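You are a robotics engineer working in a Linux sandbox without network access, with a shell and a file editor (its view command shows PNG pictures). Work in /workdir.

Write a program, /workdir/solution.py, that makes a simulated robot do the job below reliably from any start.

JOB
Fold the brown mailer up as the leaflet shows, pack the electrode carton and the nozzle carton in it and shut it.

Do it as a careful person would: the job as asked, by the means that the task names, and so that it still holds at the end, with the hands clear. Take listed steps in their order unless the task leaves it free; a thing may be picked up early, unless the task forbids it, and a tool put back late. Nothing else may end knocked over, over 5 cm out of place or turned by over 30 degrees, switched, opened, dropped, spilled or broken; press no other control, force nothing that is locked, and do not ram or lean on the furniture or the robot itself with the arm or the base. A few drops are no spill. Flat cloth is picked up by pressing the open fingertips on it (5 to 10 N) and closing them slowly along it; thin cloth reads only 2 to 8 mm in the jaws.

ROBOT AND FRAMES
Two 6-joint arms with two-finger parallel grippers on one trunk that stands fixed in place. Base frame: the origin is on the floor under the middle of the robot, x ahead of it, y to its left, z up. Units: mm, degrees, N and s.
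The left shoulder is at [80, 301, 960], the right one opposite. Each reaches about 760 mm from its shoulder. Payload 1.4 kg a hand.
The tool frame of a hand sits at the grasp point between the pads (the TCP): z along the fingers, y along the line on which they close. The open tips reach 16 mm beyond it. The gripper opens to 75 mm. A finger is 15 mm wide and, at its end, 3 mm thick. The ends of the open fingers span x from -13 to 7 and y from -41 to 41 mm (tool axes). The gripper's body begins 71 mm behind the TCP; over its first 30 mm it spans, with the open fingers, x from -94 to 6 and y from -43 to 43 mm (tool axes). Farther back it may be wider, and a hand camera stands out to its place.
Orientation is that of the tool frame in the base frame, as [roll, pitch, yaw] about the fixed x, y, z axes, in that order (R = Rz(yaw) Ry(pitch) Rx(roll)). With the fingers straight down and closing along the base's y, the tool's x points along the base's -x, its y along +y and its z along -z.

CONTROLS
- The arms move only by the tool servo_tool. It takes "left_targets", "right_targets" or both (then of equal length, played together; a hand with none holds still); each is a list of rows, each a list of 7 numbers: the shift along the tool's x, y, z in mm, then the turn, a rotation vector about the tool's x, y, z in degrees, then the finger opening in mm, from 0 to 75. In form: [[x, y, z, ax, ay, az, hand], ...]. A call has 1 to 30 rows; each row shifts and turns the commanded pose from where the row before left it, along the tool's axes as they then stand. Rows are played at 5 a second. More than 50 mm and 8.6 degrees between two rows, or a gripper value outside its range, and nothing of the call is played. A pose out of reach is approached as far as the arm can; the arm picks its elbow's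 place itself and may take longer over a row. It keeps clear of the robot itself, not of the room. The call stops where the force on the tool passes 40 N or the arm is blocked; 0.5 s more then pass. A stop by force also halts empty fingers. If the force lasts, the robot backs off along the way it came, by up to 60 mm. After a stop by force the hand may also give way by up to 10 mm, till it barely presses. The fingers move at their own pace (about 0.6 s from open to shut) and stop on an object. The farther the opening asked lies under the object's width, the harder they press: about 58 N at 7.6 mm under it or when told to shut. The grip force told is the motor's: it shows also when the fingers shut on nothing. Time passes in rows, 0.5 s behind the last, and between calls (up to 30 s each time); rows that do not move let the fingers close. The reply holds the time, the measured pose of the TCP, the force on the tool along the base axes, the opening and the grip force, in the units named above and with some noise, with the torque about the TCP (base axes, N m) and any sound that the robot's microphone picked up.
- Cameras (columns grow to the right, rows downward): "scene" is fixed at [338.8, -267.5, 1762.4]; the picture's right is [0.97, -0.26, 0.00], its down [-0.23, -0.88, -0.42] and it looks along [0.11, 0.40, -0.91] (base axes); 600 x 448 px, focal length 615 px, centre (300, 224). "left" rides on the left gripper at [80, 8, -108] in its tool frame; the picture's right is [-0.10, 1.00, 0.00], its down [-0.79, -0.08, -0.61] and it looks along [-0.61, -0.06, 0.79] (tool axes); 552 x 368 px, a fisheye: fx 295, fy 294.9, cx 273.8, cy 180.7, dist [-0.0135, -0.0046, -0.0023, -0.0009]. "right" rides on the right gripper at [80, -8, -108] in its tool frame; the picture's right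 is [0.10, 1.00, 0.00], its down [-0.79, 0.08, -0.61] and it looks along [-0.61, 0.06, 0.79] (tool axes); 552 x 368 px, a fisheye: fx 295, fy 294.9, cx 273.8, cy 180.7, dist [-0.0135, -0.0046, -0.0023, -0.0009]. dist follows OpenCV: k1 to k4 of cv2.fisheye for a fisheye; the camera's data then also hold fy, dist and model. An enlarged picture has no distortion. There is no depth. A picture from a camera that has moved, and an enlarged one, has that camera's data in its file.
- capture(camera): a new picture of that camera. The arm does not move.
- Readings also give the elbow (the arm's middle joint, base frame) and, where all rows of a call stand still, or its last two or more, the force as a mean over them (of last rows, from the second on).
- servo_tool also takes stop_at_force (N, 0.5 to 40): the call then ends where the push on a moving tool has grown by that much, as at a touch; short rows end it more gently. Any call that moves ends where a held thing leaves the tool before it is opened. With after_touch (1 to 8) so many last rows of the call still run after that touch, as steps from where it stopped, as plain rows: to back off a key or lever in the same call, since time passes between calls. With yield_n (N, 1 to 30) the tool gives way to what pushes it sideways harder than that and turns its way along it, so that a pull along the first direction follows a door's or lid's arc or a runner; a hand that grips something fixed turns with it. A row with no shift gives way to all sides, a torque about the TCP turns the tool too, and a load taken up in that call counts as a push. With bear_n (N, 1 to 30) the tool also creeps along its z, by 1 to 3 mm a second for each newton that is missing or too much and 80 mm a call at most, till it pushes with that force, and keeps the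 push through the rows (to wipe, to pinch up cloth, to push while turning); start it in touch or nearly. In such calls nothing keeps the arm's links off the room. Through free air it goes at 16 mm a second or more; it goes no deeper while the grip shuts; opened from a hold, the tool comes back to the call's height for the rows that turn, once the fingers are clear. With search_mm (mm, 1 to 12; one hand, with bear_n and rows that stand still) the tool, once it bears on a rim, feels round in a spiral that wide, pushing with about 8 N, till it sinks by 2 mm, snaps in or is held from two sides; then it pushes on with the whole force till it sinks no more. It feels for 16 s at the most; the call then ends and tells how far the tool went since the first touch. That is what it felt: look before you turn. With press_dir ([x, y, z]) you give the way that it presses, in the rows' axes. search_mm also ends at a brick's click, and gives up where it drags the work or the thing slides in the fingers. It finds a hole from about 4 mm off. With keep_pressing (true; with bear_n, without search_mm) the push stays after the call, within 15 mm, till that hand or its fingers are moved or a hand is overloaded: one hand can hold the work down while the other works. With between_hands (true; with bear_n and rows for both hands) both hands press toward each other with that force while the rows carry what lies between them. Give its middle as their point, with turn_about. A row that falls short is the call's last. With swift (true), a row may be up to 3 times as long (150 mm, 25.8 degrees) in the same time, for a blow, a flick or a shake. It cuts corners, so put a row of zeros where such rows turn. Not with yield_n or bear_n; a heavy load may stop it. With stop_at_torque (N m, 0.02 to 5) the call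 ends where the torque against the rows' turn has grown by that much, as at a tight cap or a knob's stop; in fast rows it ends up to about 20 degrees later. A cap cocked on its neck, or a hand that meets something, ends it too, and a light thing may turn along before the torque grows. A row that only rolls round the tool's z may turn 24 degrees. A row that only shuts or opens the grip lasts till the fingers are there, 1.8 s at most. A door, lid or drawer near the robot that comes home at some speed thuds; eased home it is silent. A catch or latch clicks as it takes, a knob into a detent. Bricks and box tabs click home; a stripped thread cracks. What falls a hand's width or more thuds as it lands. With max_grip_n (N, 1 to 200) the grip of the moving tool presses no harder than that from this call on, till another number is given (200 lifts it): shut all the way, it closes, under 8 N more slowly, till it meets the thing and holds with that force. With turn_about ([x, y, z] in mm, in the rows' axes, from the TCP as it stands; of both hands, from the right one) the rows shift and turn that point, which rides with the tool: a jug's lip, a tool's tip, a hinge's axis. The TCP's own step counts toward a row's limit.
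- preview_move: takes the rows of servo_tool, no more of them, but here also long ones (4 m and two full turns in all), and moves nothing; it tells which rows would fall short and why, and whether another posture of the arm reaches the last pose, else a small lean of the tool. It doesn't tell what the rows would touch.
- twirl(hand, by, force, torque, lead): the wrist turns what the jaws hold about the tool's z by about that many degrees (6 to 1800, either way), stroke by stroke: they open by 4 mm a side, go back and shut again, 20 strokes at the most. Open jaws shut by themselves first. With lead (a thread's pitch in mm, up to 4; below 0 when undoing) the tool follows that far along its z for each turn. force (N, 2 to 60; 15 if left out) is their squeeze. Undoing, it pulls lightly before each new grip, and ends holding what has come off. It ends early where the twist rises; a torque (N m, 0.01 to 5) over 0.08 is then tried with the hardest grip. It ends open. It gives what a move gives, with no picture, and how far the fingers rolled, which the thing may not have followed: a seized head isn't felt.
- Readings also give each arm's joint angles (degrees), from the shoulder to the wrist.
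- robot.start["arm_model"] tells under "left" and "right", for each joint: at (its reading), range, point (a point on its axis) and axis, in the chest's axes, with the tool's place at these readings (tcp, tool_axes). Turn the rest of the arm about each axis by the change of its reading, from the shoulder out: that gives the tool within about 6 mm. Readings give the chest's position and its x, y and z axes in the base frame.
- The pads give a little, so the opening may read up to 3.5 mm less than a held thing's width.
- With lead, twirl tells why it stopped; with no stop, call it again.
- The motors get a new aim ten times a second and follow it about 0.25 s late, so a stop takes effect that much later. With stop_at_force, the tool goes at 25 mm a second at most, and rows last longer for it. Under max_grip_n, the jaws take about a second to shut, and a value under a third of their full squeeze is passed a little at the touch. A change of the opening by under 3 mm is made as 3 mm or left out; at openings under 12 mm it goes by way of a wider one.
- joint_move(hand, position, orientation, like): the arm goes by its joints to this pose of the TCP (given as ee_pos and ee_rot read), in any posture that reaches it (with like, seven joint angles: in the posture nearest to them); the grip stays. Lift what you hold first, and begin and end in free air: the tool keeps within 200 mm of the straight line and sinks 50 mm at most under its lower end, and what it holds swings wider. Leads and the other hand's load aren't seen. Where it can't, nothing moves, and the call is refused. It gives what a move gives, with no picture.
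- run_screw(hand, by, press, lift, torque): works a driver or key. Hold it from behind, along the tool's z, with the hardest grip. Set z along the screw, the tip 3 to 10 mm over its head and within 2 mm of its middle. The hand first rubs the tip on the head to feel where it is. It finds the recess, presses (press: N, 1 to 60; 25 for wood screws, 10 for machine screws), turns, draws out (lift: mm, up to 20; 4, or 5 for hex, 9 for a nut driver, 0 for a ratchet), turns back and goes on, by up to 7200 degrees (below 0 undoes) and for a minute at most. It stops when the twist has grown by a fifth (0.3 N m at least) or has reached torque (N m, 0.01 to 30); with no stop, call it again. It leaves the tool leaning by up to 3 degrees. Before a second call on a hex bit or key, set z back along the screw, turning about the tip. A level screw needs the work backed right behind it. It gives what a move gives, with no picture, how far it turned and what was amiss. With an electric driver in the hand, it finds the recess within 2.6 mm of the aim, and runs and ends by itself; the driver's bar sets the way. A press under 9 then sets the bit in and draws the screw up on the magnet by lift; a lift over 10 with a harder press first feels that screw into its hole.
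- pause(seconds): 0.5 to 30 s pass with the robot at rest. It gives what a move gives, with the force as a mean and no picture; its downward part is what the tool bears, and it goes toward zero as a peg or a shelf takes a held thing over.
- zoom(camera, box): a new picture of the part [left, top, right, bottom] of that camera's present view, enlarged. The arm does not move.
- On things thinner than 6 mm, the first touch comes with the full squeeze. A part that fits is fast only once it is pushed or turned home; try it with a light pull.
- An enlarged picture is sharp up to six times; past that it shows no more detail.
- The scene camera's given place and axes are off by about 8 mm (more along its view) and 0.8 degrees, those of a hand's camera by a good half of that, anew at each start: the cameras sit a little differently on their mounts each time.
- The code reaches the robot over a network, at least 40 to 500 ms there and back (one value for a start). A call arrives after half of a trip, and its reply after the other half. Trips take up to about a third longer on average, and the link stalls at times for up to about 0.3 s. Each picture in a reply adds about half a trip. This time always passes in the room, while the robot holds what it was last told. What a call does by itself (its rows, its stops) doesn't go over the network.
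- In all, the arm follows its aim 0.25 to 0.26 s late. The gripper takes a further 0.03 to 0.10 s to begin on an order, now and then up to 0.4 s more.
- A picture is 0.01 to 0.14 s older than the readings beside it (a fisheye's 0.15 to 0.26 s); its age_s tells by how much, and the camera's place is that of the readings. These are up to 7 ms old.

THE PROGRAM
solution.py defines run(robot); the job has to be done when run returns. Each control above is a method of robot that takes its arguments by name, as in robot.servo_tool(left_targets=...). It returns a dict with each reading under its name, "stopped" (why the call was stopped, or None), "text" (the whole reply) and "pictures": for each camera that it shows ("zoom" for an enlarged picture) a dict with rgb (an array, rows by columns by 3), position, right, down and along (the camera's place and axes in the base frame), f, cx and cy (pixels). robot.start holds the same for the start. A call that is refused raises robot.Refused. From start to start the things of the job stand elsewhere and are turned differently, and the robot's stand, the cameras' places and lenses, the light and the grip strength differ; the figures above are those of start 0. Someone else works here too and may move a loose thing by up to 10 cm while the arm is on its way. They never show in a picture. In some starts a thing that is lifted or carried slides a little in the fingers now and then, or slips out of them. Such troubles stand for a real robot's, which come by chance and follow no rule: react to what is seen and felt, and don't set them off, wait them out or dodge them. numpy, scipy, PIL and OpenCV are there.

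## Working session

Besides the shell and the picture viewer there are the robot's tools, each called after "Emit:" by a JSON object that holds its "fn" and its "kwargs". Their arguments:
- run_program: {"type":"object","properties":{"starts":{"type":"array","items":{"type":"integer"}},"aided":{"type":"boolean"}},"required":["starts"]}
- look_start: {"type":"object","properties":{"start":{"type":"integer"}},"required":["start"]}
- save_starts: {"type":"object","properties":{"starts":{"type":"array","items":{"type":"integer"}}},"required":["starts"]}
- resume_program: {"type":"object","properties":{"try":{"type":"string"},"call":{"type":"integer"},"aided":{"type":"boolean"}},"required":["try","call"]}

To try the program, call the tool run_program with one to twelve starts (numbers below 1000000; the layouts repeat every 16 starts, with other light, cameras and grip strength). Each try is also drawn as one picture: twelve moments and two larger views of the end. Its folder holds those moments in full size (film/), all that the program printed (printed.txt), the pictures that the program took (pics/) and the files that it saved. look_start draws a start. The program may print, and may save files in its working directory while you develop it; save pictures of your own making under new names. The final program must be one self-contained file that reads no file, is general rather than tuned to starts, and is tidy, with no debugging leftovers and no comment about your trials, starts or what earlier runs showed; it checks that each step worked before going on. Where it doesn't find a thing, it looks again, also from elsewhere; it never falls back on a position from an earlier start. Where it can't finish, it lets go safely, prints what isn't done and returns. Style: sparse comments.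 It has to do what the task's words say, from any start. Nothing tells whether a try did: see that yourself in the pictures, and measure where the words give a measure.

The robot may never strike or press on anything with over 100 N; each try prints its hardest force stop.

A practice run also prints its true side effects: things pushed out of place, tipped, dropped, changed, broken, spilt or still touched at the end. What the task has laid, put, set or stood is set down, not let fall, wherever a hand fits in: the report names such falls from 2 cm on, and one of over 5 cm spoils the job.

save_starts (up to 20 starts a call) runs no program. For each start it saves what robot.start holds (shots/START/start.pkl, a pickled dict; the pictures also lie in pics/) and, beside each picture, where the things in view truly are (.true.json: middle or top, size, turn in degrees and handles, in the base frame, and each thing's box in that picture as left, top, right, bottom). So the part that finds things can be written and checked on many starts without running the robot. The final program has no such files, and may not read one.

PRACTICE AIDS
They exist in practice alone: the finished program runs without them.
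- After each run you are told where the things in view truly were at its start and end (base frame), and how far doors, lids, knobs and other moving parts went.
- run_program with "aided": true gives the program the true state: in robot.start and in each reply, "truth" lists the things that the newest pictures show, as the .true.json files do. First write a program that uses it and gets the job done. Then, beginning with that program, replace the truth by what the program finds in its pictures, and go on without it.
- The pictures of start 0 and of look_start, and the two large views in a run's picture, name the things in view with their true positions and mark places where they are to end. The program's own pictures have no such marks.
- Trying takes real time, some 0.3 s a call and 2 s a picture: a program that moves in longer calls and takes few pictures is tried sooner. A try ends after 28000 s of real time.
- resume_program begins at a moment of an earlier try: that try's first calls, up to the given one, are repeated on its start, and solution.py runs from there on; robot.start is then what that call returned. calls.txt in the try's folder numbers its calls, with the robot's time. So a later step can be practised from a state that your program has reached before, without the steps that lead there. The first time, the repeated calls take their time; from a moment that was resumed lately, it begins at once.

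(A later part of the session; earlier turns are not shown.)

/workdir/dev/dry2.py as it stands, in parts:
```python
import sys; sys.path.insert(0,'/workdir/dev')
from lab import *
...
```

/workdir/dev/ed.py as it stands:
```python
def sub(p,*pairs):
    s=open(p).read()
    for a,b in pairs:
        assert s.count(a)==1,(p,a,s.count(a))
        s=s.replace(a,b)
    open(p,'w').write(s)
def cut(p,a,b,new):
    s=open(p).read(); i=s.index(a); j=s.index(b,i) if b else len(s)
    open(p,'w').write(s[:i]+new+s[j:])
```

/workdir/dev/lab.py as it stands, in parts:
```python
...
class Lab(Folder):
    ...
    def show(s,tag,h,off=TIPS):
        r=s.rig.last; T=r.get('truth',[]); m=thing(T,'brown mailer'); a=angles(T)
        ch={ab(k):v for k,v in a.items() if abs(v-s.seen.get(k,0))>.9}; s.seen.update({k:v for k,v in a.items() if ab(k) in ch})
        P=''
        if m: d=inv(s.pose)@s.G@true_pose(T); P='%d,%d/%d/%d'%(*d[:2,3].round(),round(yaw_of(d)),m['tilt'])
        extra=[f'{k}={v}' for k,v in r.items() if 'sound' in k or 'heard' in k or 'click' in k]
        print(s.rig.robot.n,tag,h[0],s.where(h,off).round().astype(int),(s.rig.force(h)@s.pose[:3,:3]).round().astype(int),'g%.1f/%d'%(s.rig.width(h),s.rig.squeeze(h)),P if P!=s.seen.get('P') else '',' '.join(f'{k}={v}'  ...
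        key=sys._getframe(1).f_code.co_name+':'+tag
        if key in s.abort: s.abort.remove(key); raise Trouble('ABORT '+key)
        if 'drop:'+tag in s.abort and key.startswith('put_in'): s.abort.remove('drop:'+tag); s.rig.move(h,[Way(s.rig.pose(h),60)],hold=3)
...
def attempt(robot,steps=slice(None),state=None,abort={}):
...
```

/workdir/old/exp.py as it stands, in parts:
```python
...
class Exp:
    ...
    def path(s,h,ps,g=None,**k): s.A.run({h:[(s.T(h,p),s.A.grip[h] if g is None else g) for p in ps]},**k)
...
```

```bash
cd /workdir; cat > /tmp/e.py <<'E'
import sys; sys.path.insert(0,'/workdir/dev')
from ed import *
sub('dev/lab.py',("        if key in s.abort:","        if key+'/'+h[0] in s.abort: key+='/'+h[0]\n        if key in s.abort:"))
E
python3 /tmp/e.py; cat > solution.py <<'E'
import sys; sys.path.insert(0,'/workdir/dev')
from lab import *
AB={0:['lock:deep'],1:['roll:rolled','far'],2:['lock:deep/r'],3:['close:curl'],4:['close:enter'],5:['carry:carried','wing:60'],7:['drop:over'],12:['side:in','ear:off']}
def run(robot): attempt(robot,abort=AB)
E
```

```text
(no output)
```

Emit:
{"fn": "run_program", "kwargs": {"starts": [64,65,66,67,68,69,70,71,72,73,76,79], "aided": true}}

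```text
start 64: the program ran to its end; ended at 1087 s after 463 calls; force stops 2, the hardest at 44 N; side effects: none; picture: runs/083_start64/film.png
truly, at the start (base frame, mm): brown mailer middle [453.0, 150.0, 741.0], turned -125.0 degrees; electrode carton middle [400.0, 385.0, 748.0], turned -27.0 degrees; brown mailer inside top [456.0, 147.0, 743.0], turned -125.0 degrees; nozzle carton middle [399.0, -64.0, 748.0], turned 71.0 degrees; brown mailer front wall middle [387.0, 196.0, 741.0], turned to 0.0 degrees (shut 90.0, open 0.0); brown mailer right front ear middle [326.0, 107.0, 741.0], turned to -0.0 degrees (shut 90.0, open 0.0); brown mailer left front ear middle [449.0, 283.0, 741.0], turned to -0.0 degrees (shut 90.0, open 0.0); brown mailer right outer wall middle [385.0, 53.0, 741.0], turned to -0.0 degrees (shut 90.0, open 0.0); brown mailer left outer wall middle [520.0, 246.0, 741.0], turned to -0.0 degrees (shut 90.0, open 0.0); brown mailer right wall top middle [366.0, 26.0, 741.0], turned to -0.0 degrees (shut 90.0, open 0.0); brown mailer left wall top middle [539.0, 273.0, 741.0], turned to -0.0 degrees (shut 90.0, open 0.0); brown mailer right inner wall middle [348.0, 0.0, 741.0], turned to -0.0 degrees (shut 90.0, open 0.0); brown mailer left inner wall middle [557.0, 299.0, 741.0], turned to -0.0 degrees (shut 90.0, open 0.0); brown mailer back wall middle [519.0, 103.0, 741.0], turned to -0.0 degrees (shut 90.0, open 0.0); brown mailer right back ear middle [457.0, 16.0, 741.0], turned to 0.0 degrees (shut 90.0, open 0.0); brown mailer left back ear middle [580.0, 192.0, 741.0], turned to 0.0 degrees (shut 90.0, open 0.0)
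truly, at the end (base frame, mm): brown mailer middle [383.0, -9.0, 741.0], turned -90.0 degrees
truly, parts that move: brown mailer front wall turns from 90 (shut) to 0 (open) degrees: 0 at the start, 0 to 151.2 on the way, 89.1 at the end; brown mailer right front ear turns from 90 (shut) to 0 (open) degrees: -0 at the start, -45.1 to 146 on the way, 89.4 at the end; brown mailer left front ear turns from 90 (shut) to 0 (open) degrees: -0 at the start, -45.1 to 150.3 on the way, 89.5 at the end; brown mailer right outer wall turns from 90 (shut) to 0 (open) degrees: -0 at the start, -0.1 to 90.4 on the way, 89.6 at the end; brown mailer left outer wall turns from 90 (shut) to 0 (open) degrees: -0 at the start, -0.5 to 90.4 on the way, 89.7 at the end; brown mailer right wall top turns from 90 (shut) to 0 (open) degrees: -0 at the start, -0 to 92.3 on the way, 80 at the end; brown mailer left wall top turns from 90 (shut) to 0 (open) degrees: -0 at the start, -0 to 85.8 on the way, 76.5 at the end; brown mailer right inner wall turns from 90 (shut) to 0 (open) degrees: -0 at the start, -0 to 110.9 on the way, 99.2 at the end
done 463 1087 Looking again: ABORT lock:deep. Looking again: a hand has met something in its way. Looking again: a hand has met something in its way.

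start 65: the program ran to its end; ended at 1054 s after 461 calls; force stops 0; side effects: none; picture: runs/083_start65/film.png
truly, at the start (base frame, mm): brown mailer middle [435.0, -82.0, 741.0], turned -62.0 degrees; electrode carton middle [583.0, 248.0, 748.0], turned 35.0 degrees; brown mailer inside top [439.0, -80.0, 743.0], turned -62.0 degrees; nozzle carton middle [577.0, -315.0, 748.0], turned -31.0 degrees; brown mailer left inner wall middle [350.0, 80.0, 741.0], turned to -0.0 degrees (shut 90.0, open 0.0); brown mailer left wall top middle [365.0, 51.0, 741.0], turned to -0.0 degrees (shut 90.0, open 0.0); brown mailer left outer wall middle [380.0, 22.0, 741.0], turned to -0.0 degrees (shut 90.0, open 0.0); brown mailer left front ear middle [315.0, -24.0, 741.0], turned to -0.0 degrees (shut 90.0, open 0.0); brown mailer left back ear middle [456.0, 50.0, 741.0], turned to 0.0 degrees (shut 90.0, open 0.0); brown mailer left lid wing middle [532.0, 80.0, 741.0], turned to 0.0 degrees (shut 90.0, open 0.0); brown mailer front wall middle [364.0, -120.0, 741.0], turned to 0.0 degrees (shut 90.0, open 0.0); brown mailer back wall middle [507.0, -45.0, 741.0], turned to -0.0 degrees (shut 90.0, open 0.0); brown mailer lid middle [577.0, -8.0, 741.0], turned to -0.0 degrees (shut 90.0, open 0.0); brown mailer right front ear middle [415.0, -214.0, 741.0], turned to -0.0 degrees (shut 90.0, open 0.0); brown mailer tuck flap middle [644.0, 28.0, 741.0], turned to -0.0 degrees (shut 90.0, open 0.0); brown mailer right outer wall middle [490.0, -187.0, 741.0], turned to -0.0 degrees (shut 90.0, open 0.0)
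truly, at the end (base frame, mm): brown mailer middle [380.0, -5.0, 741.0], turned -93.0 degrees; electrode carton middle [362.0, -2.0, 751.0], turned -94.0 degrees
truly, parts that move: brown mailer left inner wall turns from 90 (shut) to 0 (open) degrees: -0 at the start, -1.6 to 110.9 on the way, 98.3 at the end; brown mailer left wall top turns from 90 (shut) to 0 (open) degrees: -0 at the start, -0 to 95 on the way, 80.9 at the end; brown mailer left outer wall turns from 90 (shut) to 0 (open) degrees: -0 at the start, -0 to 90.4 on the way, 89.6 at the end; brown mailer left front ear turns from 90 (shut) to 0 (open) degrees: -0 at the start, -53.3 to 150.4 on the way, 89.4 at the end; brown mailer left back ear turns from 90 (shut) to 0 (open) degrees: 0 at the start, -61.5 to 153.3 on the way, 89.5 at the end; brown mailer left lid wing turns from 90 (shut) to 0 (open) degrees: 0 at the start, 0 to 158.5 on the way, 93.8 at the end; brown mailer front wall turns from 90 (shut) to 0 (open) degrees: 0 at the start, 0 to 153.5 on the way, 89.3 at the end; brown mailer back wall turns from 90 (shut) to 0 (open) degrees: -0 at the start, -0.1 to 155.9 on the way, 91.2 at the end
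done 461 1054 Looking again: ABORT roll:rolled.

start 66: the program ran to its end; ended at 851 s after 361 calls; force stops 1, the hardest at 41 N; side effects: none; picture: runs/083_start66/film.png
truly, at the start (base frame, mm): brown mailer middle [494.0, 38.0, 741.0], turned -121.0 degrees; electrode carton middle [392.0, 269.0, 748.0], turned 107.0 degrees; brown mailer inside top [497.0, 36.0, 743.0], turned -121.0 degrees; nozzle carton middle [563.0, -365.0, 748.0], turned -169.0 degrees; brown mailer front wall middle [425.0, 80.0, 741.0], turned to 0.0 degrees (shut 90.0, open 0.0); brown mailer right front ear middle [370.0, -13.0, 741.0], turned to -0.0 degrees (shut 90.0, open 0.0); brown mailer left front ear middle [481.0, 171.0, 741.0], turned to -0.0 degrees (shut 90.0, open 0.0); brown mailer right outer wall middle [433.0, -63.0, 741.0], turned to -0.0 degrees (shut 90.0, open 0.0); brown mailer left outer wall middle [554.0, 139.0, 741.0], turned to -0.0 degrees (shut 90.0, open 0.0); brown mailer right wall top middle [416.0, -91.0, 741.0], turned to -0.0 degrees (shut 90.0, open 0.0); brown mailer left wall top middle [571.0, 168.0, 741.0], turned to -0.0 degrees (shut 90.0, open 0.0); brown mailer right inner wall middle [400.0, -118.0, 741.0], turned to -0.0 degrees (shut 90.0, open 0.0); brown mailer left inner wall middle [588.0, 195.0, 741.0], turned to -0.0 degrees (shut 90.0, open 0.0); brown mailer back wall middle [563.0, -4.0, 741.0], turned to -0.0 degrees (shut 90.0, open 0.0); brown mailer right back ear middle [507.0, -95.0, 741.0], turned to 0.0 degrees (shut 90.0, open 0.0); brown mailer left back ear middle [617.0, 89.0, 741.0], turned to 0.0 degrees (shut 90.0, open 0.0)
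truly, at the end (base frame, mm): brown mailer middle [237.0, -432.0, 87.0], turned -108.0 degrees; electrode carton middle [391.0, 391.0, 748.0], turned -179.0 degrees; brown mailer inside top [234.0, -431.0, 89.0], turned -108.0 degrees; nozzle carton middle [405.0, -378.0, 748.0], turned -179.0 degrees
truly, parts that move: brown mailer front wall turns from 90 (shut) to 0 (open) degrees: 0 at the start, 0 to 153.7 on the way, 84.3 at the end; brown mailer right front ear turns from 90 (shut) to 0 (open) degrees: -0 at the start, -54.3 to 147 on the way, 89.2 at the end; brown mailer left front ear turns from 90 (shut) to 0 (open) degrees: -0 at the start, -54.3 to 151.1 on the way, 89.4 at the end; brown mailer right outer wall turns from 90 (shut) to 0 (open) degrees: -0 at the start, -0 to 90.4 on the way, 88.8 at the end; brown mailer left outer wall turns from 90 (shut) to 0 (open) degrees: -0 at the start, -0.4 to 90.3 on the way, 89.6 at the end; brown mailer right wall top turns from 90 (shut) to 0 (open) degrees: -0 at the start, -0.2 to 93.2 on the way, 91.9 at the end; brown mailer left wall top turns from 90 (shut) to 0 (open) degrees: -0 at the start, -0 to 88.5 on the way, 76.9 at the end; brown mailer right inner wall turns from 90 (shut) to 0 (open) degrees: -0 at the start, -0 to 66.5 on the way, 64.9 at the end
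rig.Trouble: the mailer does not look as it should 361 850 Looking again: a hand has met something in its way. Looking again: ABORT lock:deep/r. Looking again: the left hand has no free way to [ 139. -209.  830.].

start 67: the program ran to its end; ended at 1295 s after 541 calls; force stops 0; side effects: none; picture: runs/083_start67/film.png
truly, at the start (base frame, mm): brown mailer middle [460.0, 28.0, 741.0], turned -92.0 degrees; electrode carton middle [508.0, 475.0, 748.0], turned 65.0 degrees; brown mailer inside top [464.0, 28.0, 743.0], turned -92.0 degrees; nozzle carton middle [414.0, -238.0, 748.0], turned 34.0 degrees; brown mailer right front ear middle [377.0, -77.0, 741.0], turned to -0.0 degrees (shut 90.0, open 0.0); brown mailer left inner wall middle [466.0, 211.0, 741.0], turned to -0.0 degrees (shut 90.0, open 0.0); brown mailer left front ear middle [384.0, 138.0, 741.0], turned to -0.0 degrees (shut 90.0, open 0.0); brown mailer left wall top middle [465.0, 179.0, 741.0], turned to -0.0 degrees (shut 90.0, open 0.0); brown mailer front wall middle [379.0, 30.0, 741.0], turned to 0.0 degrees (shut 90.0, open 0.0); brown mailer left outer wall middle [463.0, 146.0, 741.0], turned to -0.0 degrees (shut 90.0, open 0.0); brown mailer right outer wall middle [456.0, -90.0, 741.0], turned to -0.0 degrees (shut 90.0, open 0.0); brown mailer right wall top middle [455.0, -123.0, 741.0], turned to -0.0 degrees (shut 90.0, open 0.0); brown mailer right inner wall middle [454.0, -155.0, 741.0], turned to -0.0 degrees (shut 90.0, open 0.0); brown mailer left back ear middle [543.0, 133.0, 741.0], turned to 0.0 degrees (shut 90.0, open 0.0); brown mailer right back ear middle [536.0, -82.0, 741.0], turned to 0.0 degrees (shut 90.0, open 0.0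); brown mailer back wall middle [541.0, 25.0, 741.0], turned to -0.0 degrees (shut 90.0, open 0.0)
truly, at the end (base frame, mm): brown mailer middle [402.0, 5.0, 741.0], turned -88.0 degrees; electrode carton middle [380.0, 4.0, 751.0], turned -87.0 degrees
truly, parts that move: brown mailer right front ear turns from 90 (shut) to 0 (open) degrees: -0 at the start, -49.5 to 146.9 on the way, 89.4 at the end; brown mailer left inner wall turns from 90 (shut) to 0 (open) degrees: -0 at the start, -1.4 to 110.7 on the way, 99.2 at the end; brown mailer left front ear turns from 90 (shut) to 0 (open) degrees: -0 at the start, -49.5 to 150.8 on the way, 89.5 at the end; brown mailer left wall top turns from 90 (shut) to 0 (open) degrees: -0 at the start, -0 to 87.9 on the way, 80 at the end; brown mailer front wall turns from 90 (shut) to 0 (open) degrees: 0 at the start, 0 to 152.4 on the way, 89.2 at the end; brown mailer left outer wall turns from 90 (shut) to 0 (open) degrees: -0 at the start, -0.3 to 90.4 on the way, 89.6 at the end; brown mailer right outer wall turns from 90 (shut) to 0 (open) degrees: -0 at the start, -0 to 90.4 on the way, 89.5 at the end; brown mailer right wall top turns from 90 (shut) to 0 (open) degrees: -0 at the start, -0 to 99.6 on the way, 91.9 at the end
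done 541 1295 Looking again: the mailer does not look as it should. Looking again: the nozzle carton has slipped out. Looking again: ABORT close:curl.

start 68: the program ran to its end; ended at 976 s after 456 calls; force stops 2, the hardest at 42 N; side effects: none; picture: runs/083_start68/film.png
truly, at the start (base frame, mm): brown mailer middle [472.0, 30.0, 741.0], turned -98.0 degrees; electrode carton middle [575.0, 295.0, 748.0], turned -168.0 degrees; brown mailer inside top [476.0, 29.0, 743.0], turned -98.0 degrees; nozzle carton middle [528.0, -245.0, 748.0], turned -153.0 degrees; brown mailer right front ear middle [378.0, -65.0, 741.0], turned to -0.0 degrees (shut 90.0, open 0.0); brown mailer front wall middle [392.0, 42.0, 741.0], turned to 0.0 degrees (shut 90.0, open 0.0); brown mailer right wall top middle [450.0, -119.0, 741.0], turned to -0.0 degrees (shut 90.0, open 0.0); brown mailer right outer wall middle [455.0, -87.0, 741.0], turned to -0.0 degrees (shut 90.0, open 0.0); brown mailer right inner wall middle [446.0, -151.0, 741.0], turned to -0.0 degrees (shut 90.0, open 0.0); brown mailer left front ear middle [409.0, 148.0, 741.0], turned to -0.0 degrees (shut 90.0, open 0.0); brown mailer right back ear middle [535.0, -88.0, 741.0], turned to 0.0 degrees (shut 90.0, open 0.0); brown mailer back wall middle [553.0, 18.0, 741.0], turned to -0.0 degrees (shut 90.0, open 0.0); brown mailer left outer wall middle [489.0, 147.0, 741.0], turned to -0.0 degrees (shut 90.0, open 0.0); brown mailer left inner wall middle [499.0, 211.0, 741.0], turned to -0.0 degrees (shut 90.0, open 0.0); brown mailer left wall top middle [494.0, 179.0, 741.0], turned to -0.0 degrees (shut 90.0, open 0.0); brown mailer right lid wing middle [617.0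, -91.0, 741.0], turned to 0.0 degrees (shut 90.0, open 0.0)
truly, at the end (base frame, mm): brown mailer middle [404.0, -13.0, 741.0], turned -87.0 degrees; electrode carton middle [381.0, -12.0, 751.0], turned 91.0 degrees; brown mailer inside top [408.0, -13.0, 743.0], turned -87.0 degrees
truly, parts that move: brown mailer right front ear turns from 90 (shut) to 0 (open) degrees: -0 at the start, -65.9 to 148.5 on the way, 89.4 at the end; brown mailer front wall turns from 90 (shut) to 0 (open) degrees: 0 at the start, 0 to 157.3 on the way, 89.1 at the end; brown mailer right wall top turns from 90 (shut) to 0 (open) degrees: -0 at the start, -0 to 97.7 on the way, 80 at the end; brown mailer right outer wall turns from 90 (shut) to 0 (open) degrees: -0 at the start, -0 to 90.4 on the way, 89.6 at the end; brown mailer right inner wall turns from 90 (shut) to 0 (open) degrees: -0 at the start, -0 to 109.7 on the way, 99.2 at the end; brown mailer left front ear turns from 90 (shut) to 0 (open) degrees: -0 at the start, -65.9 to 150.8 on the way, 89.5 at the end; brown mailer right back ear turns from 90 (shut) to 0 (open) degrees: 0 at the start, -59.7 to 148.1 on the way, 89.4 at the end; brown mailer back wall turns from 90 (shut) to 0 (open) degrees: -0 at the start, -0 to 155.3 on the way, 89.4 at the end
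done 456 976 Looking again: a hand has met something in its way. Looking again: a hand has met something in its way. Looking again: ABORT close:enter.

start 69: the program ran to its end; ended at 1028 s after 455 calls; force stops 0; side effects: none; picture: runs/083_start69/film.png
truly, at the start (base frame, mm): brown mailer middle [306.0, 29.0, 741.0], turned -108.0 degrees; electrode carton middle [262.0, 405.0, 748.0], turned -146.0 degrees; brown mailer inside top [309.0, 28.0, 743.0], turned -108.0 degrees; nozzle carton middle [319.0, -223.0, 748.0], turned -38.0 degrees; brown mailer left inner wall middle [361.0, 203.0, 741.0], turned to -0.0 degrees (shut 90.0, open 0.0); brown mailer right outer wall middle [270.0, -84.0, 741.0], turned to -0.0 degrees (shut 90.0, open 0.0); brown mailer left wall top middle [351.0, 173.0, 741.0], turned to -0.0 degrees (shut 90.0, open 0.0); brown mailer right front ear middle [197.0, -50.0, 741.0], turned to -0.0 degrees (shut 90.0, open 0.0); brown mailer right wall top middle [260.0, -115.0, 741.0], turned to -0.0 degrees (shut 90.0, open 0.0); brown mailer left outer wall middle [341.0, 141.0, 741.0], turned to -0.0 degrees (shut 90.0, open 0.0); brown mailer right back ear middle [349.0, -97.0, 741.0], turned to 0.0 degrees (shut 90.0, open 0.0); brown mailer front wall middle [229.0, 53.0, 741.0], turned to 0.0 degrees (shut 90.0, open 0.0); brown mailer left front ear middle [262.0, 155.0, 741.0], turned to -0.0 degrees (shut 90.0, open 0.0); brown mailer right inner wall middle [251.0, -145.0, 741.0], turned to -0.0 degrees (shut 90.0, open 0.0); brown mailer back wall middle [383.0, 4.0, 741.0], turned to -0.0 degrees (shut 90.0, open 0.0); brown mailer left back ear middle [414.0, 107.0, 741.0], turned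 to 0.0 degrees (shut 90.0, open 0.0)
truly, at the end (base frame, mm): brown mailer middle [377.0, -3.0, 741.0], turned -95.0 degrees; electrode carton middle [357.0, 0.0, 751.0], turned 83.0 degrees
truly, parts that move: brown mailer left inner wall turns from 90 (shut) to 0 (open) degrees: -0 at the start, -0.1 to 111.4 on the way, 98.5 at the end; brown mailer right outer wall turns from 90 (shut) to 0 (open) degrees: -0 at the start, -0.1 to 90.4 on the way, 89.6 at the end; brown mailer left wall top turns from 90 (shut) to 0 (open) degrees: -0 at the start, -0 to 95.4 on the way, 80.7 at the end; brown mailer right front ear turns from 90 (shut) to 0 (open) degrees: -0 at the start, -56 to 147.3 on the way, 89.4 at the end; brown mailer right wall top turns from 90 (shut) to 0 (open) degrees: -0 at the start, -0 to 99.4 on the way, 80.6 at the end; brown mailer left outer wall turns from 90 (shut) to 0 (open) degrees: -0 at the start, -0.1 to 90.4 on the way, 89.6 at the end; brown mailer right back ear turns from 90 (shut) to 0 (open) degrees: 0 at the start, -67.6 to 149.9 on the way, 89.5 at the end; brown mailer front wall turns from 90 (shut) to 0 (open) degrees: 0 at the start, 0 to 154.2 on the way, 89.2 at the end
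done 455 1028 Looking again: ABORT carry:carried. Looking again: ABORT wing:60.

start 70: the program ran to its end; ended at 701 s after 541 calls; force stops 0; side effects: none; picture: runs/083_start70/film.png
truly, at the start (base frame, mm): brown mailer middle [417.0, -25.0, 741.0], turned -127.0 degrees; electrode carton middle [296.0, 194.0, 748.0], turned -157.0 degrees; brown mailer inside top [420.0, -27.0, 743.0], turned -127.0 degrees; nozzle carton middle [405.0, -233.0, 748.0], turned 96.0 degrees; brown mailer left front ear middle [417.0, 109.0, 741.0], turned to -0.0 degrees (shut 90.0, open 0.0); brown mailer right inner wall middle [307.0, -171.0, 741.0], turned to -0.0 degrees (shut 90.0, open 0.0); brown mailer front wall middle [352.0, 23.0, 741.0], turned to 0.0 degrees (shut 90.0, open 0.0); brown mailer right wall top middle [326.0, -146.0, 741.0], turned to -0.0 degrees (shut 90.0, open 0.0); brown mailer right outer wall middle [346.0, -119.0, 741.0], turned to -0.0 degrees (shut 90.0, open 0.0); brown mailer right front ear middle [289.0, -63.0, 741.0], turned to -0.0 degrees (shut 90.0, open 0.0); brown mailer right back ear middle [416.0, -159.0, 741.0], turned to 0.0 degrees (shut 90.0, open 0.0); brown mailer left outer wall middle [487.0, 69.0, 741.0], turned to -0.0 degrees (shut 90.0, open 0.0); brown mailer left wall top middle [507.0, 96.0, 741.0], turned to -0.0 degrees (shut 90.0, open 0.0); brown mailer left inner wall middle [526.0, 121.0, 741.0], turned to -0.0 degrees (shut 90.0, open 0.0); brown mailer right lid wing middle [486.0, -200.0, 741.0], turned to 0.0 degrees (shut 90.0, open 0.0); brown mailer back wall middle [482.0, -74.0, 741.0], turned to -0.0 degrees (shut 90.0, open 0.0)
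truly, at the end (base frame, mm): brown mailer middle [330.0, 43.0, 742.0], turned -104.0 degrees; electrode carton middle [492.0, 381.0, 748.0], turned 180.0 degrees; brown mailer inside top [334.0, 42.0, 743.0], turned -104.0 degrees; nozzle carton middle [485.0, -389.0, 748.0], turned 0.0 degrees; brown mailer left inner wall middle [376.0, 220.0, 742.0], turned to 0.2 degrees (shut 90.0, open 0.0); brown mailer left front ear middle [280.0, 167.0, 742.0], turned to 0.0 degrees (shut 90.0, open 0.0); brown mailer left wall top middle [368.0, 189.0, 742.0], turned to -0.2 degrees (shut 90.0, open 0.0); brown mailer left outer wall middle [359.0, 157.0, 742.0], turned to 0.1 degrees (shut 90.0, open 0.0); brown mailer right inner wall middle [285.0, -134.0, 742.0], turned to -0.0 degrees (shut 90.0, open 0.0)
truly, parts that move: brown mailer left front ear turns from 90 (shut) to 0 (open) degrees: -0 at the start, -0 to -0 on the way, 0 at the end; brown mailer right inner wall turns from 90 (shut) to 0 (open) degrees: -0 at the start, -0 to -0 on the way, -0 at the end; brown mailer front wall turns from 90 (shut) to 0 (open) degrees: 0 at the start, 0 to 0.2 on the way, 0.1 at the end; brown mailer right wall top turns from 90 (shut) to 0 (open) degrees: -0 at the start, -0 to -0 on the way, -0 at the end; brown mailer right outer wall turns from 90 (shut) to 0 (open) degrees: -0 at the start, -0 to 0.1 on the way, 0 at the end; brown mailer right front ear turns from 90 (shut) to 0 (open) degrees: -0 at the start, -0 to 0.2 on the way, 0.2 at the end; brown mailer right back ear turns from 90 (shut) to 0 (open) degrees: 0 at the start, 0 to 0.5 on the way, 0.4 at the end; brown mailer left outer wall turns from 90 (shut) to 0 (open) degrees: -0 at the start, -0.1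 to 0.1 on the way, 0.1 at the end
rig.Trouble: the flat mailer cannot be brought into place 541 701 Looking again: the flat mailer cannot be brought into place. Looking again: the flat mailer cannot be brought into place. Looking again: the flat mailer cannot be brought into place. Looking again: the flat mailer cannot be brought into place.

start 71: the program ran to its end; ended at 1045 s after 475 calls; force stops 2, the hardest at 41 N; side effects: sp electrodes was dropped, not set down; electrode carton was let fall 7 cm into its place; picture: runs/083_start71/film.png
truly, at the start (base frame, mm): brown mailer middle [483.0, 33.0, 741.0], turned -94.0 degrees; electrode carton middle [454.0, 395.0, 748.0], turned -39.0 degrees; brown mailer inside top [487.0, 33.0, 743.0], turned -94.0 degrees; nozzle carton middle [406.0, -315.0, 748.0], turned -103.0 degrees; brown mailer right front ear middle [396.0, -68.0, 741.0], turned to -0.0 degrees (shut 90.0, open 0.0); brown mailer right wall top middle [473.0, -117.0, 741.0], turned to -0.0 degrees (shut 90.0, open 0.0); brown mailer right outer wall middle [475.0, -84.0, 741.0], turned to -0.0 degrees (shut 90.0, open 0.0); brown mailer right inner wall middle [470.0, -149.0, 741.0], turned to -0.0 degrees (shut 90.0, open 0.0); brown mailer front wall middle [403.0, 39.0, 741.0], turned to 0.0 degrees (shut 90.0, open 0.0); brown mailer left front ear middle [411.0, 146.0, 741.0], turned to -0.0 degrees (shut 90.0, open 0.0); brown mailer right back ear middle [555.0, -79.0, 741.0], turned to 0.0 degrees (shut 90.0, open 0.0); brown mailer left outer wall middle [492.0, 151.0, 741.0], turned to -0.0 degrees (shut 90.0, open 0.0); brown mailer left wall top middle [494.0, 184.0, 741.0], turned to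 -0.0 degrees (shut 90.0, open 0.0); brown mailer left inner wall middle [496.0, 216.0, 741.0], turned to -0.0 degrees (shut 90.0, open 0.0); brown mailer back wall middle [564.0, 28.0, 741.0], turned to -0.0 degrees (shut 90.0, open 0.0); brown mailer right lid wing middle [637.0, -76.0, 741.0], turned to 0.0 degrees (shut 90.0, open 0.0)
truly, at the end (base frame, mm): brown mailer middle [404.0, 7.0, 741.0], turned -89.0 degrees
truly, parts that move: brown mailer right front ear turns from 90 (shut) to 0 (open) degrees: -0 at the start, -54.1 to 148.7 on the way, 89.4 at the end; brown mailer right wall top turns from 90 (shut) to 0 (open) degrees: -0 at the start, -0 to 99.2 on the way, 80.5 at the end; brown mailer right outer wall turns from 90 (shut) to 0 (open) degrees: -0 at the start, -0 to 90.3 on the way, 89.6 at the end; brown mailer right inner wall turns from 90 (shut) to 0 (open) degrees: -0 at the start, -1.6 to 110.6 on the way, 98.7 at the end; brown mailer front wall turns from 90 (shut) to 0 (open) degrees: 0 at the start, 0 to 153.7 on the way, 89.2 at the end; brown mailer left front ear turns from 90 (shut) to 0 (open) degrees: -0 at the start, -54.1 to 150.6 on the way, 89.5 at the end; brown mailer right back ear turns from 90 (shut) to 0 (open) degrees: 0 at the start, -60.2 to 147.2 on the way, 89.5 at the end; brown mailer left outer wall turns from 90 (shut) to 0 (open) degrees: -0 at the start, -0.3 to 90.4 on the way, 89.6 at the end
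done 475 1045 Looking again: a hand has met something in its way. Looking again: a hand has met something in its way. Looking again: the electrode carton has slipped out.

start 72: the program ran to its end; ended at 1207 s after 567 calls; force stops 3, the hardest at 42 N; side effects: none; picture: runs/083_start72/film.png
truly, at the start (base frame, mm): brown mailer middle [318.0, 148.0, 741.0], turned 63.0 degrees; electrode carton middle [507.0, 399.0, 748.0], turned 170.0 degrees; brown mailer inside top [315.0, 150.0, 743.0], turned 63.0 degrees; nozzle carton middle [441.0, -290.0, 748.0], turned 6.0 degrees; brown mailer right back ear middle [296.0, 279.0, 741.0], turned to 0.0 degrees (shut 90.0, open 0.0); brown mailer right wall top middle [386.0, 282.0, 741.0], turned to -0.0 degrees (shut 90.0, open 0.0); brown mailer right outer wall middle [372.0, 253.0, 741.0], turned to -0.0 degrees (shut 90.0, open 0.0); brown mailer right inner wall middle [401.0, 311.0, 741.0], turned to -0.0 degrees (shut 90.0, open 0.0); brown mailer right lid wing middle [219.0, 308.0, 741.0], turned to 0.0 degrees (shut 90.0, open 0.0); brown mailer back wall middle [246.0, 184.0, 741.0], turned to -0.0 degrees (shut 90.0, open 0.0); brown mailer right front ear middle [438.0, 208.0, 741.0], turned to -0.0 degrees (shut 90.0, open 0.0); brown mailer lid middle [175.0, 220.0, 741.0], turned to -0.0 degrees (shut 90.0, open 0.0); brown mailer front wall middle [391.0, 111.0, 741.0], turned to 0.0 degrees (shut 90.0, open 0.0); brown mailer tuck flap middle [108.0, 254.0, 741.0], turned to -0.0 degrees (shut 90.0, open 0.0); brown mailer left back ear middle [199.0, 88.0, 741.0], turned to 0.0 degrees (shut 90.0, open 0.0); brown mailer left lid wing middle [131.0, 132.0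, 741.0], turned to 0.0 degrees (shut 90.0, open 0.0)
truly, at the end (base frame, mm): brown mailer middle [328.0, -35.0, 741.0], turned -98.0 degrees; electrode carton middle [318.0, -31.0, 751.0], turned 86.0 degrees; brown mailer inside top [332.0, -35.0, 743.0], turned -98.0 degrees; nozzle carton middle [357.0, -40.0, 751.0], turned 84.0 degrees; brown mailer right lid wing middle [329.0, -119.0, 837.0], turned to 72.9 degrees (shut 90.0, open 0.0); brown mailer right wall top middle [317.0, -119.0, 800.0], turned to 94.8 degrees (shut 90.0, open 0.0); brown mailer right outer wall middle [316.0, -123.0, 771.0], turned to 89.6 degrees (shut 90.0, open 0.0); brown mailer right inner wall middle [317.0, -115.0, 771.0], turned to 84.5 degrees (shut 90.0, open 0.0)
truly, parts that move: brown mailer right back ear turns from 90 (shut) to 0 (open) degrees: 0 at the start, -67.4 to 148.7 on the way, 89.4 at the end; brown mailer right wall top turns from 90 (shut) to 0 (open) degrees: -0 at the start, -0 to 96.1 on the way, 94.8 at the end; brown mailer right outer wall turns from 90 (shut) to 0 (open) degrees: -0 at the start, -0 to 90.4 on the way, 89.6 at the end; brown mailer right inner wall turns from 90 (shut) to 0 (open) degrees: -0 at the start, -0.1 to 109.5 on the way, 84.5 at the end; brown mailer right lid wing turns from 90 (shut) to 0 (open) degrees: 0 at the start, 0 to 154.1 on the way, 72.9 at the end; brown mailer back wall turns from 90 (shut) to 0 (open) degrees: -0 at the start, -0.1 to 157.7 on the way, 89 at the end; brown mailer right front ear turns from 90 (shut) to 0 (open) degrees: -0 at the start, -44.8 to 148.5 on the way, 89.5 at the end; brown mailer lid turns from 90 (shut) to 0 (open) degrees: -0 at the start, -23.6 to 56.4 on the way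, 26.5 at the end
rig.Trouble: the right hand has not got to [ 215. -510.  950.] 567 1207 Looking again: a hand has met something in its way. Looking again: a hand has met something in its way. Looking again: a hand has met something in its way. Looking again: the card has sprung back. Looking again: the mailer does not look as it should. Looking again: the right hand has not got to [ 215. -510.  950.].

start 73: the program ran to its end; ended at 1077 s after 425 calls; force stops 2, the hardest at 44 N; side effects: none; picture: runs/083_start73/film.png
truly, at the start (base frame, mm): brown mailer middle [399.0, -125.0, 741.0], turned -9.0 degrees; electrode carton middle [424.0, 269.0, 748.0], turned 83.0 degrees; brown mailer inside top [400.0, -121.0, 743.0], turned -9.0 degrees; nozzle carton middle [288.0, -336.0, 748.0], turned -141.0 degrees; brown mailer left front ear middle [281.0, -187.0, 741.0], turned to -0.0 degrees (shut 90.0, open 0.0); brown mailer front wall middle [386.0, -204.0, 741.0], turned to 0.0 degrees (shut 90.0, open 0.0); brown mailer left outer wall middle [282.0, -106.0, 741.0], turned to -0.0 degrees (shut 90.0, open 0.0); brown mailer left wall top middle [250.0, -101.0, 741.0], turned to -0.0 degrees (shut 90.0, open 0.0); brown mailer left inner wall middle [218.0, -96.0, 741.0], turned to -0.0 degrees (shut 90.0, open 0.0); brown mailer right front ear middle [493.0, -220.0, 741.0], turned to -0.0 degrees (shut 90.0, open 0.0); brown mailer left back ear middle [305.0, -29.0, 741.0], turned to 0.0 degrees (shut 90.0, open 0.0); brown mailer back wall middle [412.0, -45.0, 741.0], turned to -0.0 degrees (shut 90.0, open 0.0); brown mailer right outer wall middle [516.0, -143.0, 741.0], turned to -0.0 degrees (shut 90.0,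 open 0.0); brown mailer right wall top middle [548.0, -148.0, 741.0], turned to -0.0 degrees (shut 90.0, open 0.0); brown mailer right back ear middle [518.0, -63.0, 741.0], turned to 0.0 degrees (shut 90.0, open 0.0); brown mailer right inner wall middle [580.0, -153.0, 741.0], turned to -0.0 degrees (shut 90.0, open 0.0)
truly, at the end (base frame, mm): brown mailer middle [404.0, -1.0, 741.0], turned -90.0 degrees; electrode carton middle [383.0, -3.0, 751.0], turned -87.0 degrees
truly, parts that move: brown mailer left front ear turns from 90 (shut) to 0 (open) degrees: -0 at the start, -56.1 to 155.7 on the way, 89.5 at the end; brown mailer front wall turns from 90 (shut) to 0 (open) degrees: 0 at the start, 0 to 154.3 on the way, 89.2 at the end; brown mailer left outer wall turns from 90 (shut) to 0 (open) degrees: -0 at the start, -0 to 90.4 on the way, 89.7 at the end; brown mailer left wall top turns from 90 (shut) to 0 (open) degrees: -0 at the start, -0.1 to 88 on the way, 78 at the end; brown mailer left inner wall turns from 90 (shut) to 0 (open) degrees: -0 at the start, -0.1 to 111.9 on the way, 101.2 at the end; brown mailer right front ear turns from 90 (shut) to 0 (open) degrees: -0 at the start, -56.1 to 152.8 on the way, 89.4 at the end; brown mailer left back ear turns from 90 (shut) to 0 (open) degrees: 0 at the start, -63.1 to 145.3 on the way, 89.5 at the end; brown mailer back wall turns from 90 (shut) to 0 (open) degrees: -0 at the start, -0.2 to 156.4 on the way, 91.2 at the end
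done 425 1077 Looking again: the electrode carton has slipped out. Looking again: a hand has met something in its way. Looking again: a hand has met something in its way.

start 76: the program ran to its end; ended at 998 s after 458 calls; force stops 2, the hardest at 42 N; side effects: none; picture: runs/083_start76/film.png
truly, at the start (base frame, mm): brown mailer middle [420.0, 16.0, 741.0], turned -111.0 degrees; electrode carton middle [537.0, 250.0, 748.0], turned -20.0 degrees; brown mailer inside top [424.0, 15.0, 743.0], turned -111.0 degrees; nozzle carton middle [530.0, -272.0, 748.0], turned 27.0 degrees; brown mailer left front ear middle [384.0, 145.0, 741.0], turned to -0.0 degrees (shut 90.0, open 0.0); brown mailer left wall top middle [474.0, 157.0, 741.0], turned to -0.0 degrees (shut 90.0, open 0.0); brown mailer left inner wall middle [485.0, 187.0, 741.0], turned to -0.0 degrees (shut 90.0, open 0.0); brown mailer left outer wall middle [462.0, 126.0, 741.0], turned to -0.0 degrees (shut 90.0, open 0.0); brown mailer front wall middle [345.0, 45.0, 741.0], turned to 0.0 degrees (shut 90.0, open 0.0); brown mailer left back ear middle [532.0, 88.0, 741.0], turned to 0.0 degrees (shut 90.0, open 0.0); brown mailer back wall middle [496.0, -13.0, 741.0], turned to -0.0 degrees (shut 90.0, open 0.0); brown mailer right front ear middle [307.0, -56.0, 741.0], turned to -0.0 degrees (shut 90.0, open 0.0); brown mailer left lid wing middle [605.0, 51.0, 741.0], turned to 0.0 degrees (shut 90.0, open 0.0); brown mailer right outer wall middle [378.0, -94.0, 741.0], turned to -0.0 degrees (shut 90.0, open 0.0); brown mailer right inner wall middle [355.0, -155.0, 741.0], turned to -0.0 degrees (shut 90.0, open 0.0); brown mailer lid middle [570.0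, -41.0, 741.0], turned to -0.0 degrees (shut 90.0, open 0.0)
truly, at the end (base frame, mm): brown mailer middle [419.0, -6.0, 741.0], turned -90.0 degrees; electrode carton middle [399.0, -2.0, 751.0], turned -89.0 degrees
truly, parts that move: brown mailer left front ear turns from 90 (shut) to 0 (open) degrees: -0 at the start, -53.6 to 146.6 on the way, 89.5 at the end; brown mailer left wall top turns from 90 (shut) to 0 (open) degrees: -0 at the start, -0 to 90 on the way, 73.5 at the end; brown mailer left inner wall turns from 90 (shut) to 0 (open) degrees: -0 at the start, -0 to 111 on the way, 105.5 at the end; brown mailer left outer wall turns from 90 (shut) to 0 (open) degrees: -0 at the start, -0.1 to 90.4 on the way, 89.8 at the end; brown mailer front wall turns from 90 (shut) to 0 (open) degrees: 0 at the start, 0 to 153.6 on the way, 88.7 at the end; brown mailer left back ear turns from 90 (shut) to 0 (open) degrees: 0 at the start, -40 to 147.8 on the way, 89.5 at the end; brown mailer back wall turns from 90 (shut) to 0 (open) degrees: -0 at the start, -0.1 to 149.9 on the way, 88.9 at the end; brown mailer right front ear turns from 90 (shut) to 0 (open) degrees: -0 at the start, -53.6 to 149.1 on the way, 89.4 at the end
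done 458 998 Looking again: ABORT ear:off. Looking again: ABORT side:in. Looking again: a hand has met something in its way. Looking again: a hand has met something in its way.

start 79: the program ran to its end; ended at 943 s after 423 calls; force stops 1, the hardest at 41 N; side effects: none; picture: runs/083_start79/film.png
truly, at the start (base frame, mm): brown mailer middle [372.0, -27.0, 741.0], turned -117.0 degrees; electrode carton middle [434.0, 260.0, 748.0], turned 56.0 degrees; brown mailer inside top [375.0, -29.0, 743.0], turned -117.0 degrees; nozzle carton middle [359.0, -342.0, 748.0], turned -171.0 degrees; brown mailer left front ear middle [350.0, 104.0, 741.0], turned to -0.0 degrees (shut 90.0, open 0.0); brown mailer front wall middle [300.0, 9.0, 741.0], turned to 0.0 degrees (shut 90.0, open 0.0); brown mailer right back ear middle [394.0, -159.0, 741.0], turned to 0.0 degrees (shut 90.0, open 0.0); brown mailer right inner wall middle [289.0, -190.0, 741.0], turned to -0.0 degrees (shut 90.0, open 0.0); brown mailer left outer wall middle [425.0, 78.0, 741.0], turned to -0.0 degrees (shut 90.0, open 0.0); brown mailer right wall top middle [303.0, -162.0, 741.0], turned to -0.0 degrees (shut 90.0, open 0.0); brown mailer right lid wing middle [470.0, -188.0, 741.0], turned to 0.0 degrees (shut 90.0, open 0.0); brown mailer left wall top middle [440.0, 107.0, 741.0], turned to -0.0 degrees (shut 90.0, open 0.0); brown mailer right outer wall middle [318.0, -133.0, 741.0], turned to -0.0 degrees (shut 90.0, open 0.0); brown mailer left inner wall middle [455.0, 136.0, 741.0], turned to -0.0 degrees (shut 90.0, open 0.0); brown mailer left back ear middle [491.0, 32.0, 741.0], turned to 0.0 degrees (shut 90.0, open 0.0); brown mailer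 right front ear middle [252.0, -87.0, 741.0], turned to -0.0 degrees (shut 90.0, open 0.0)
truly, at the end (base frame, mm): brown mailer middle [411.0, -2.0, 741.0], turned -92.0 degrees; electrode carton middle [390.0, 3.0, 751.0], turned -91.0 degrees
truly, parts that move: brown mailer left front ear turns from 90 (shut) to 0 (open) degrees: -0 at the start, -52.2 to 148 on the way, 89.4 at the end; brown mailer front wall turns from 90 (shut) to 0 (open) degrees: 0 at the start, 0 to 153.2 on the way, 89.2 at the end; brown mailer right back ear turns from 90 (shut) to 0 (open) degrees: 0 at the start, -59.2 to 148 on the way, 89.5 at the end; brown mailer right inner wall turns from 90 (shut) to 0 (open) degrees: -0 at the start, -0 to 110 on the way, 98.3 at the end; brown mailer left outer wall turns from 90 (shut) to 0 (open) degrees: -0 at the start, -0.1 to 90.4 on the way, 89.6 at the end; brown mailer right wall top turns from 90 (shut) to 0 (open) degrees: -0 at the start, -0 to 94.6 on the way, 80.9 at the end; brown mailer right lid wing turns from 90 (shut) to 0 (open) degrees: 0 at the start, 0 to 153.7 on the way, 90.8 at the end; brown mailer left wall top turns from 90 (shut) to 0 (open) degrees: -0 at the start, -0 to 91.4 on the way, 80.9 at the end
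done 423 943 Looking again: a hand has met something in its way.
```

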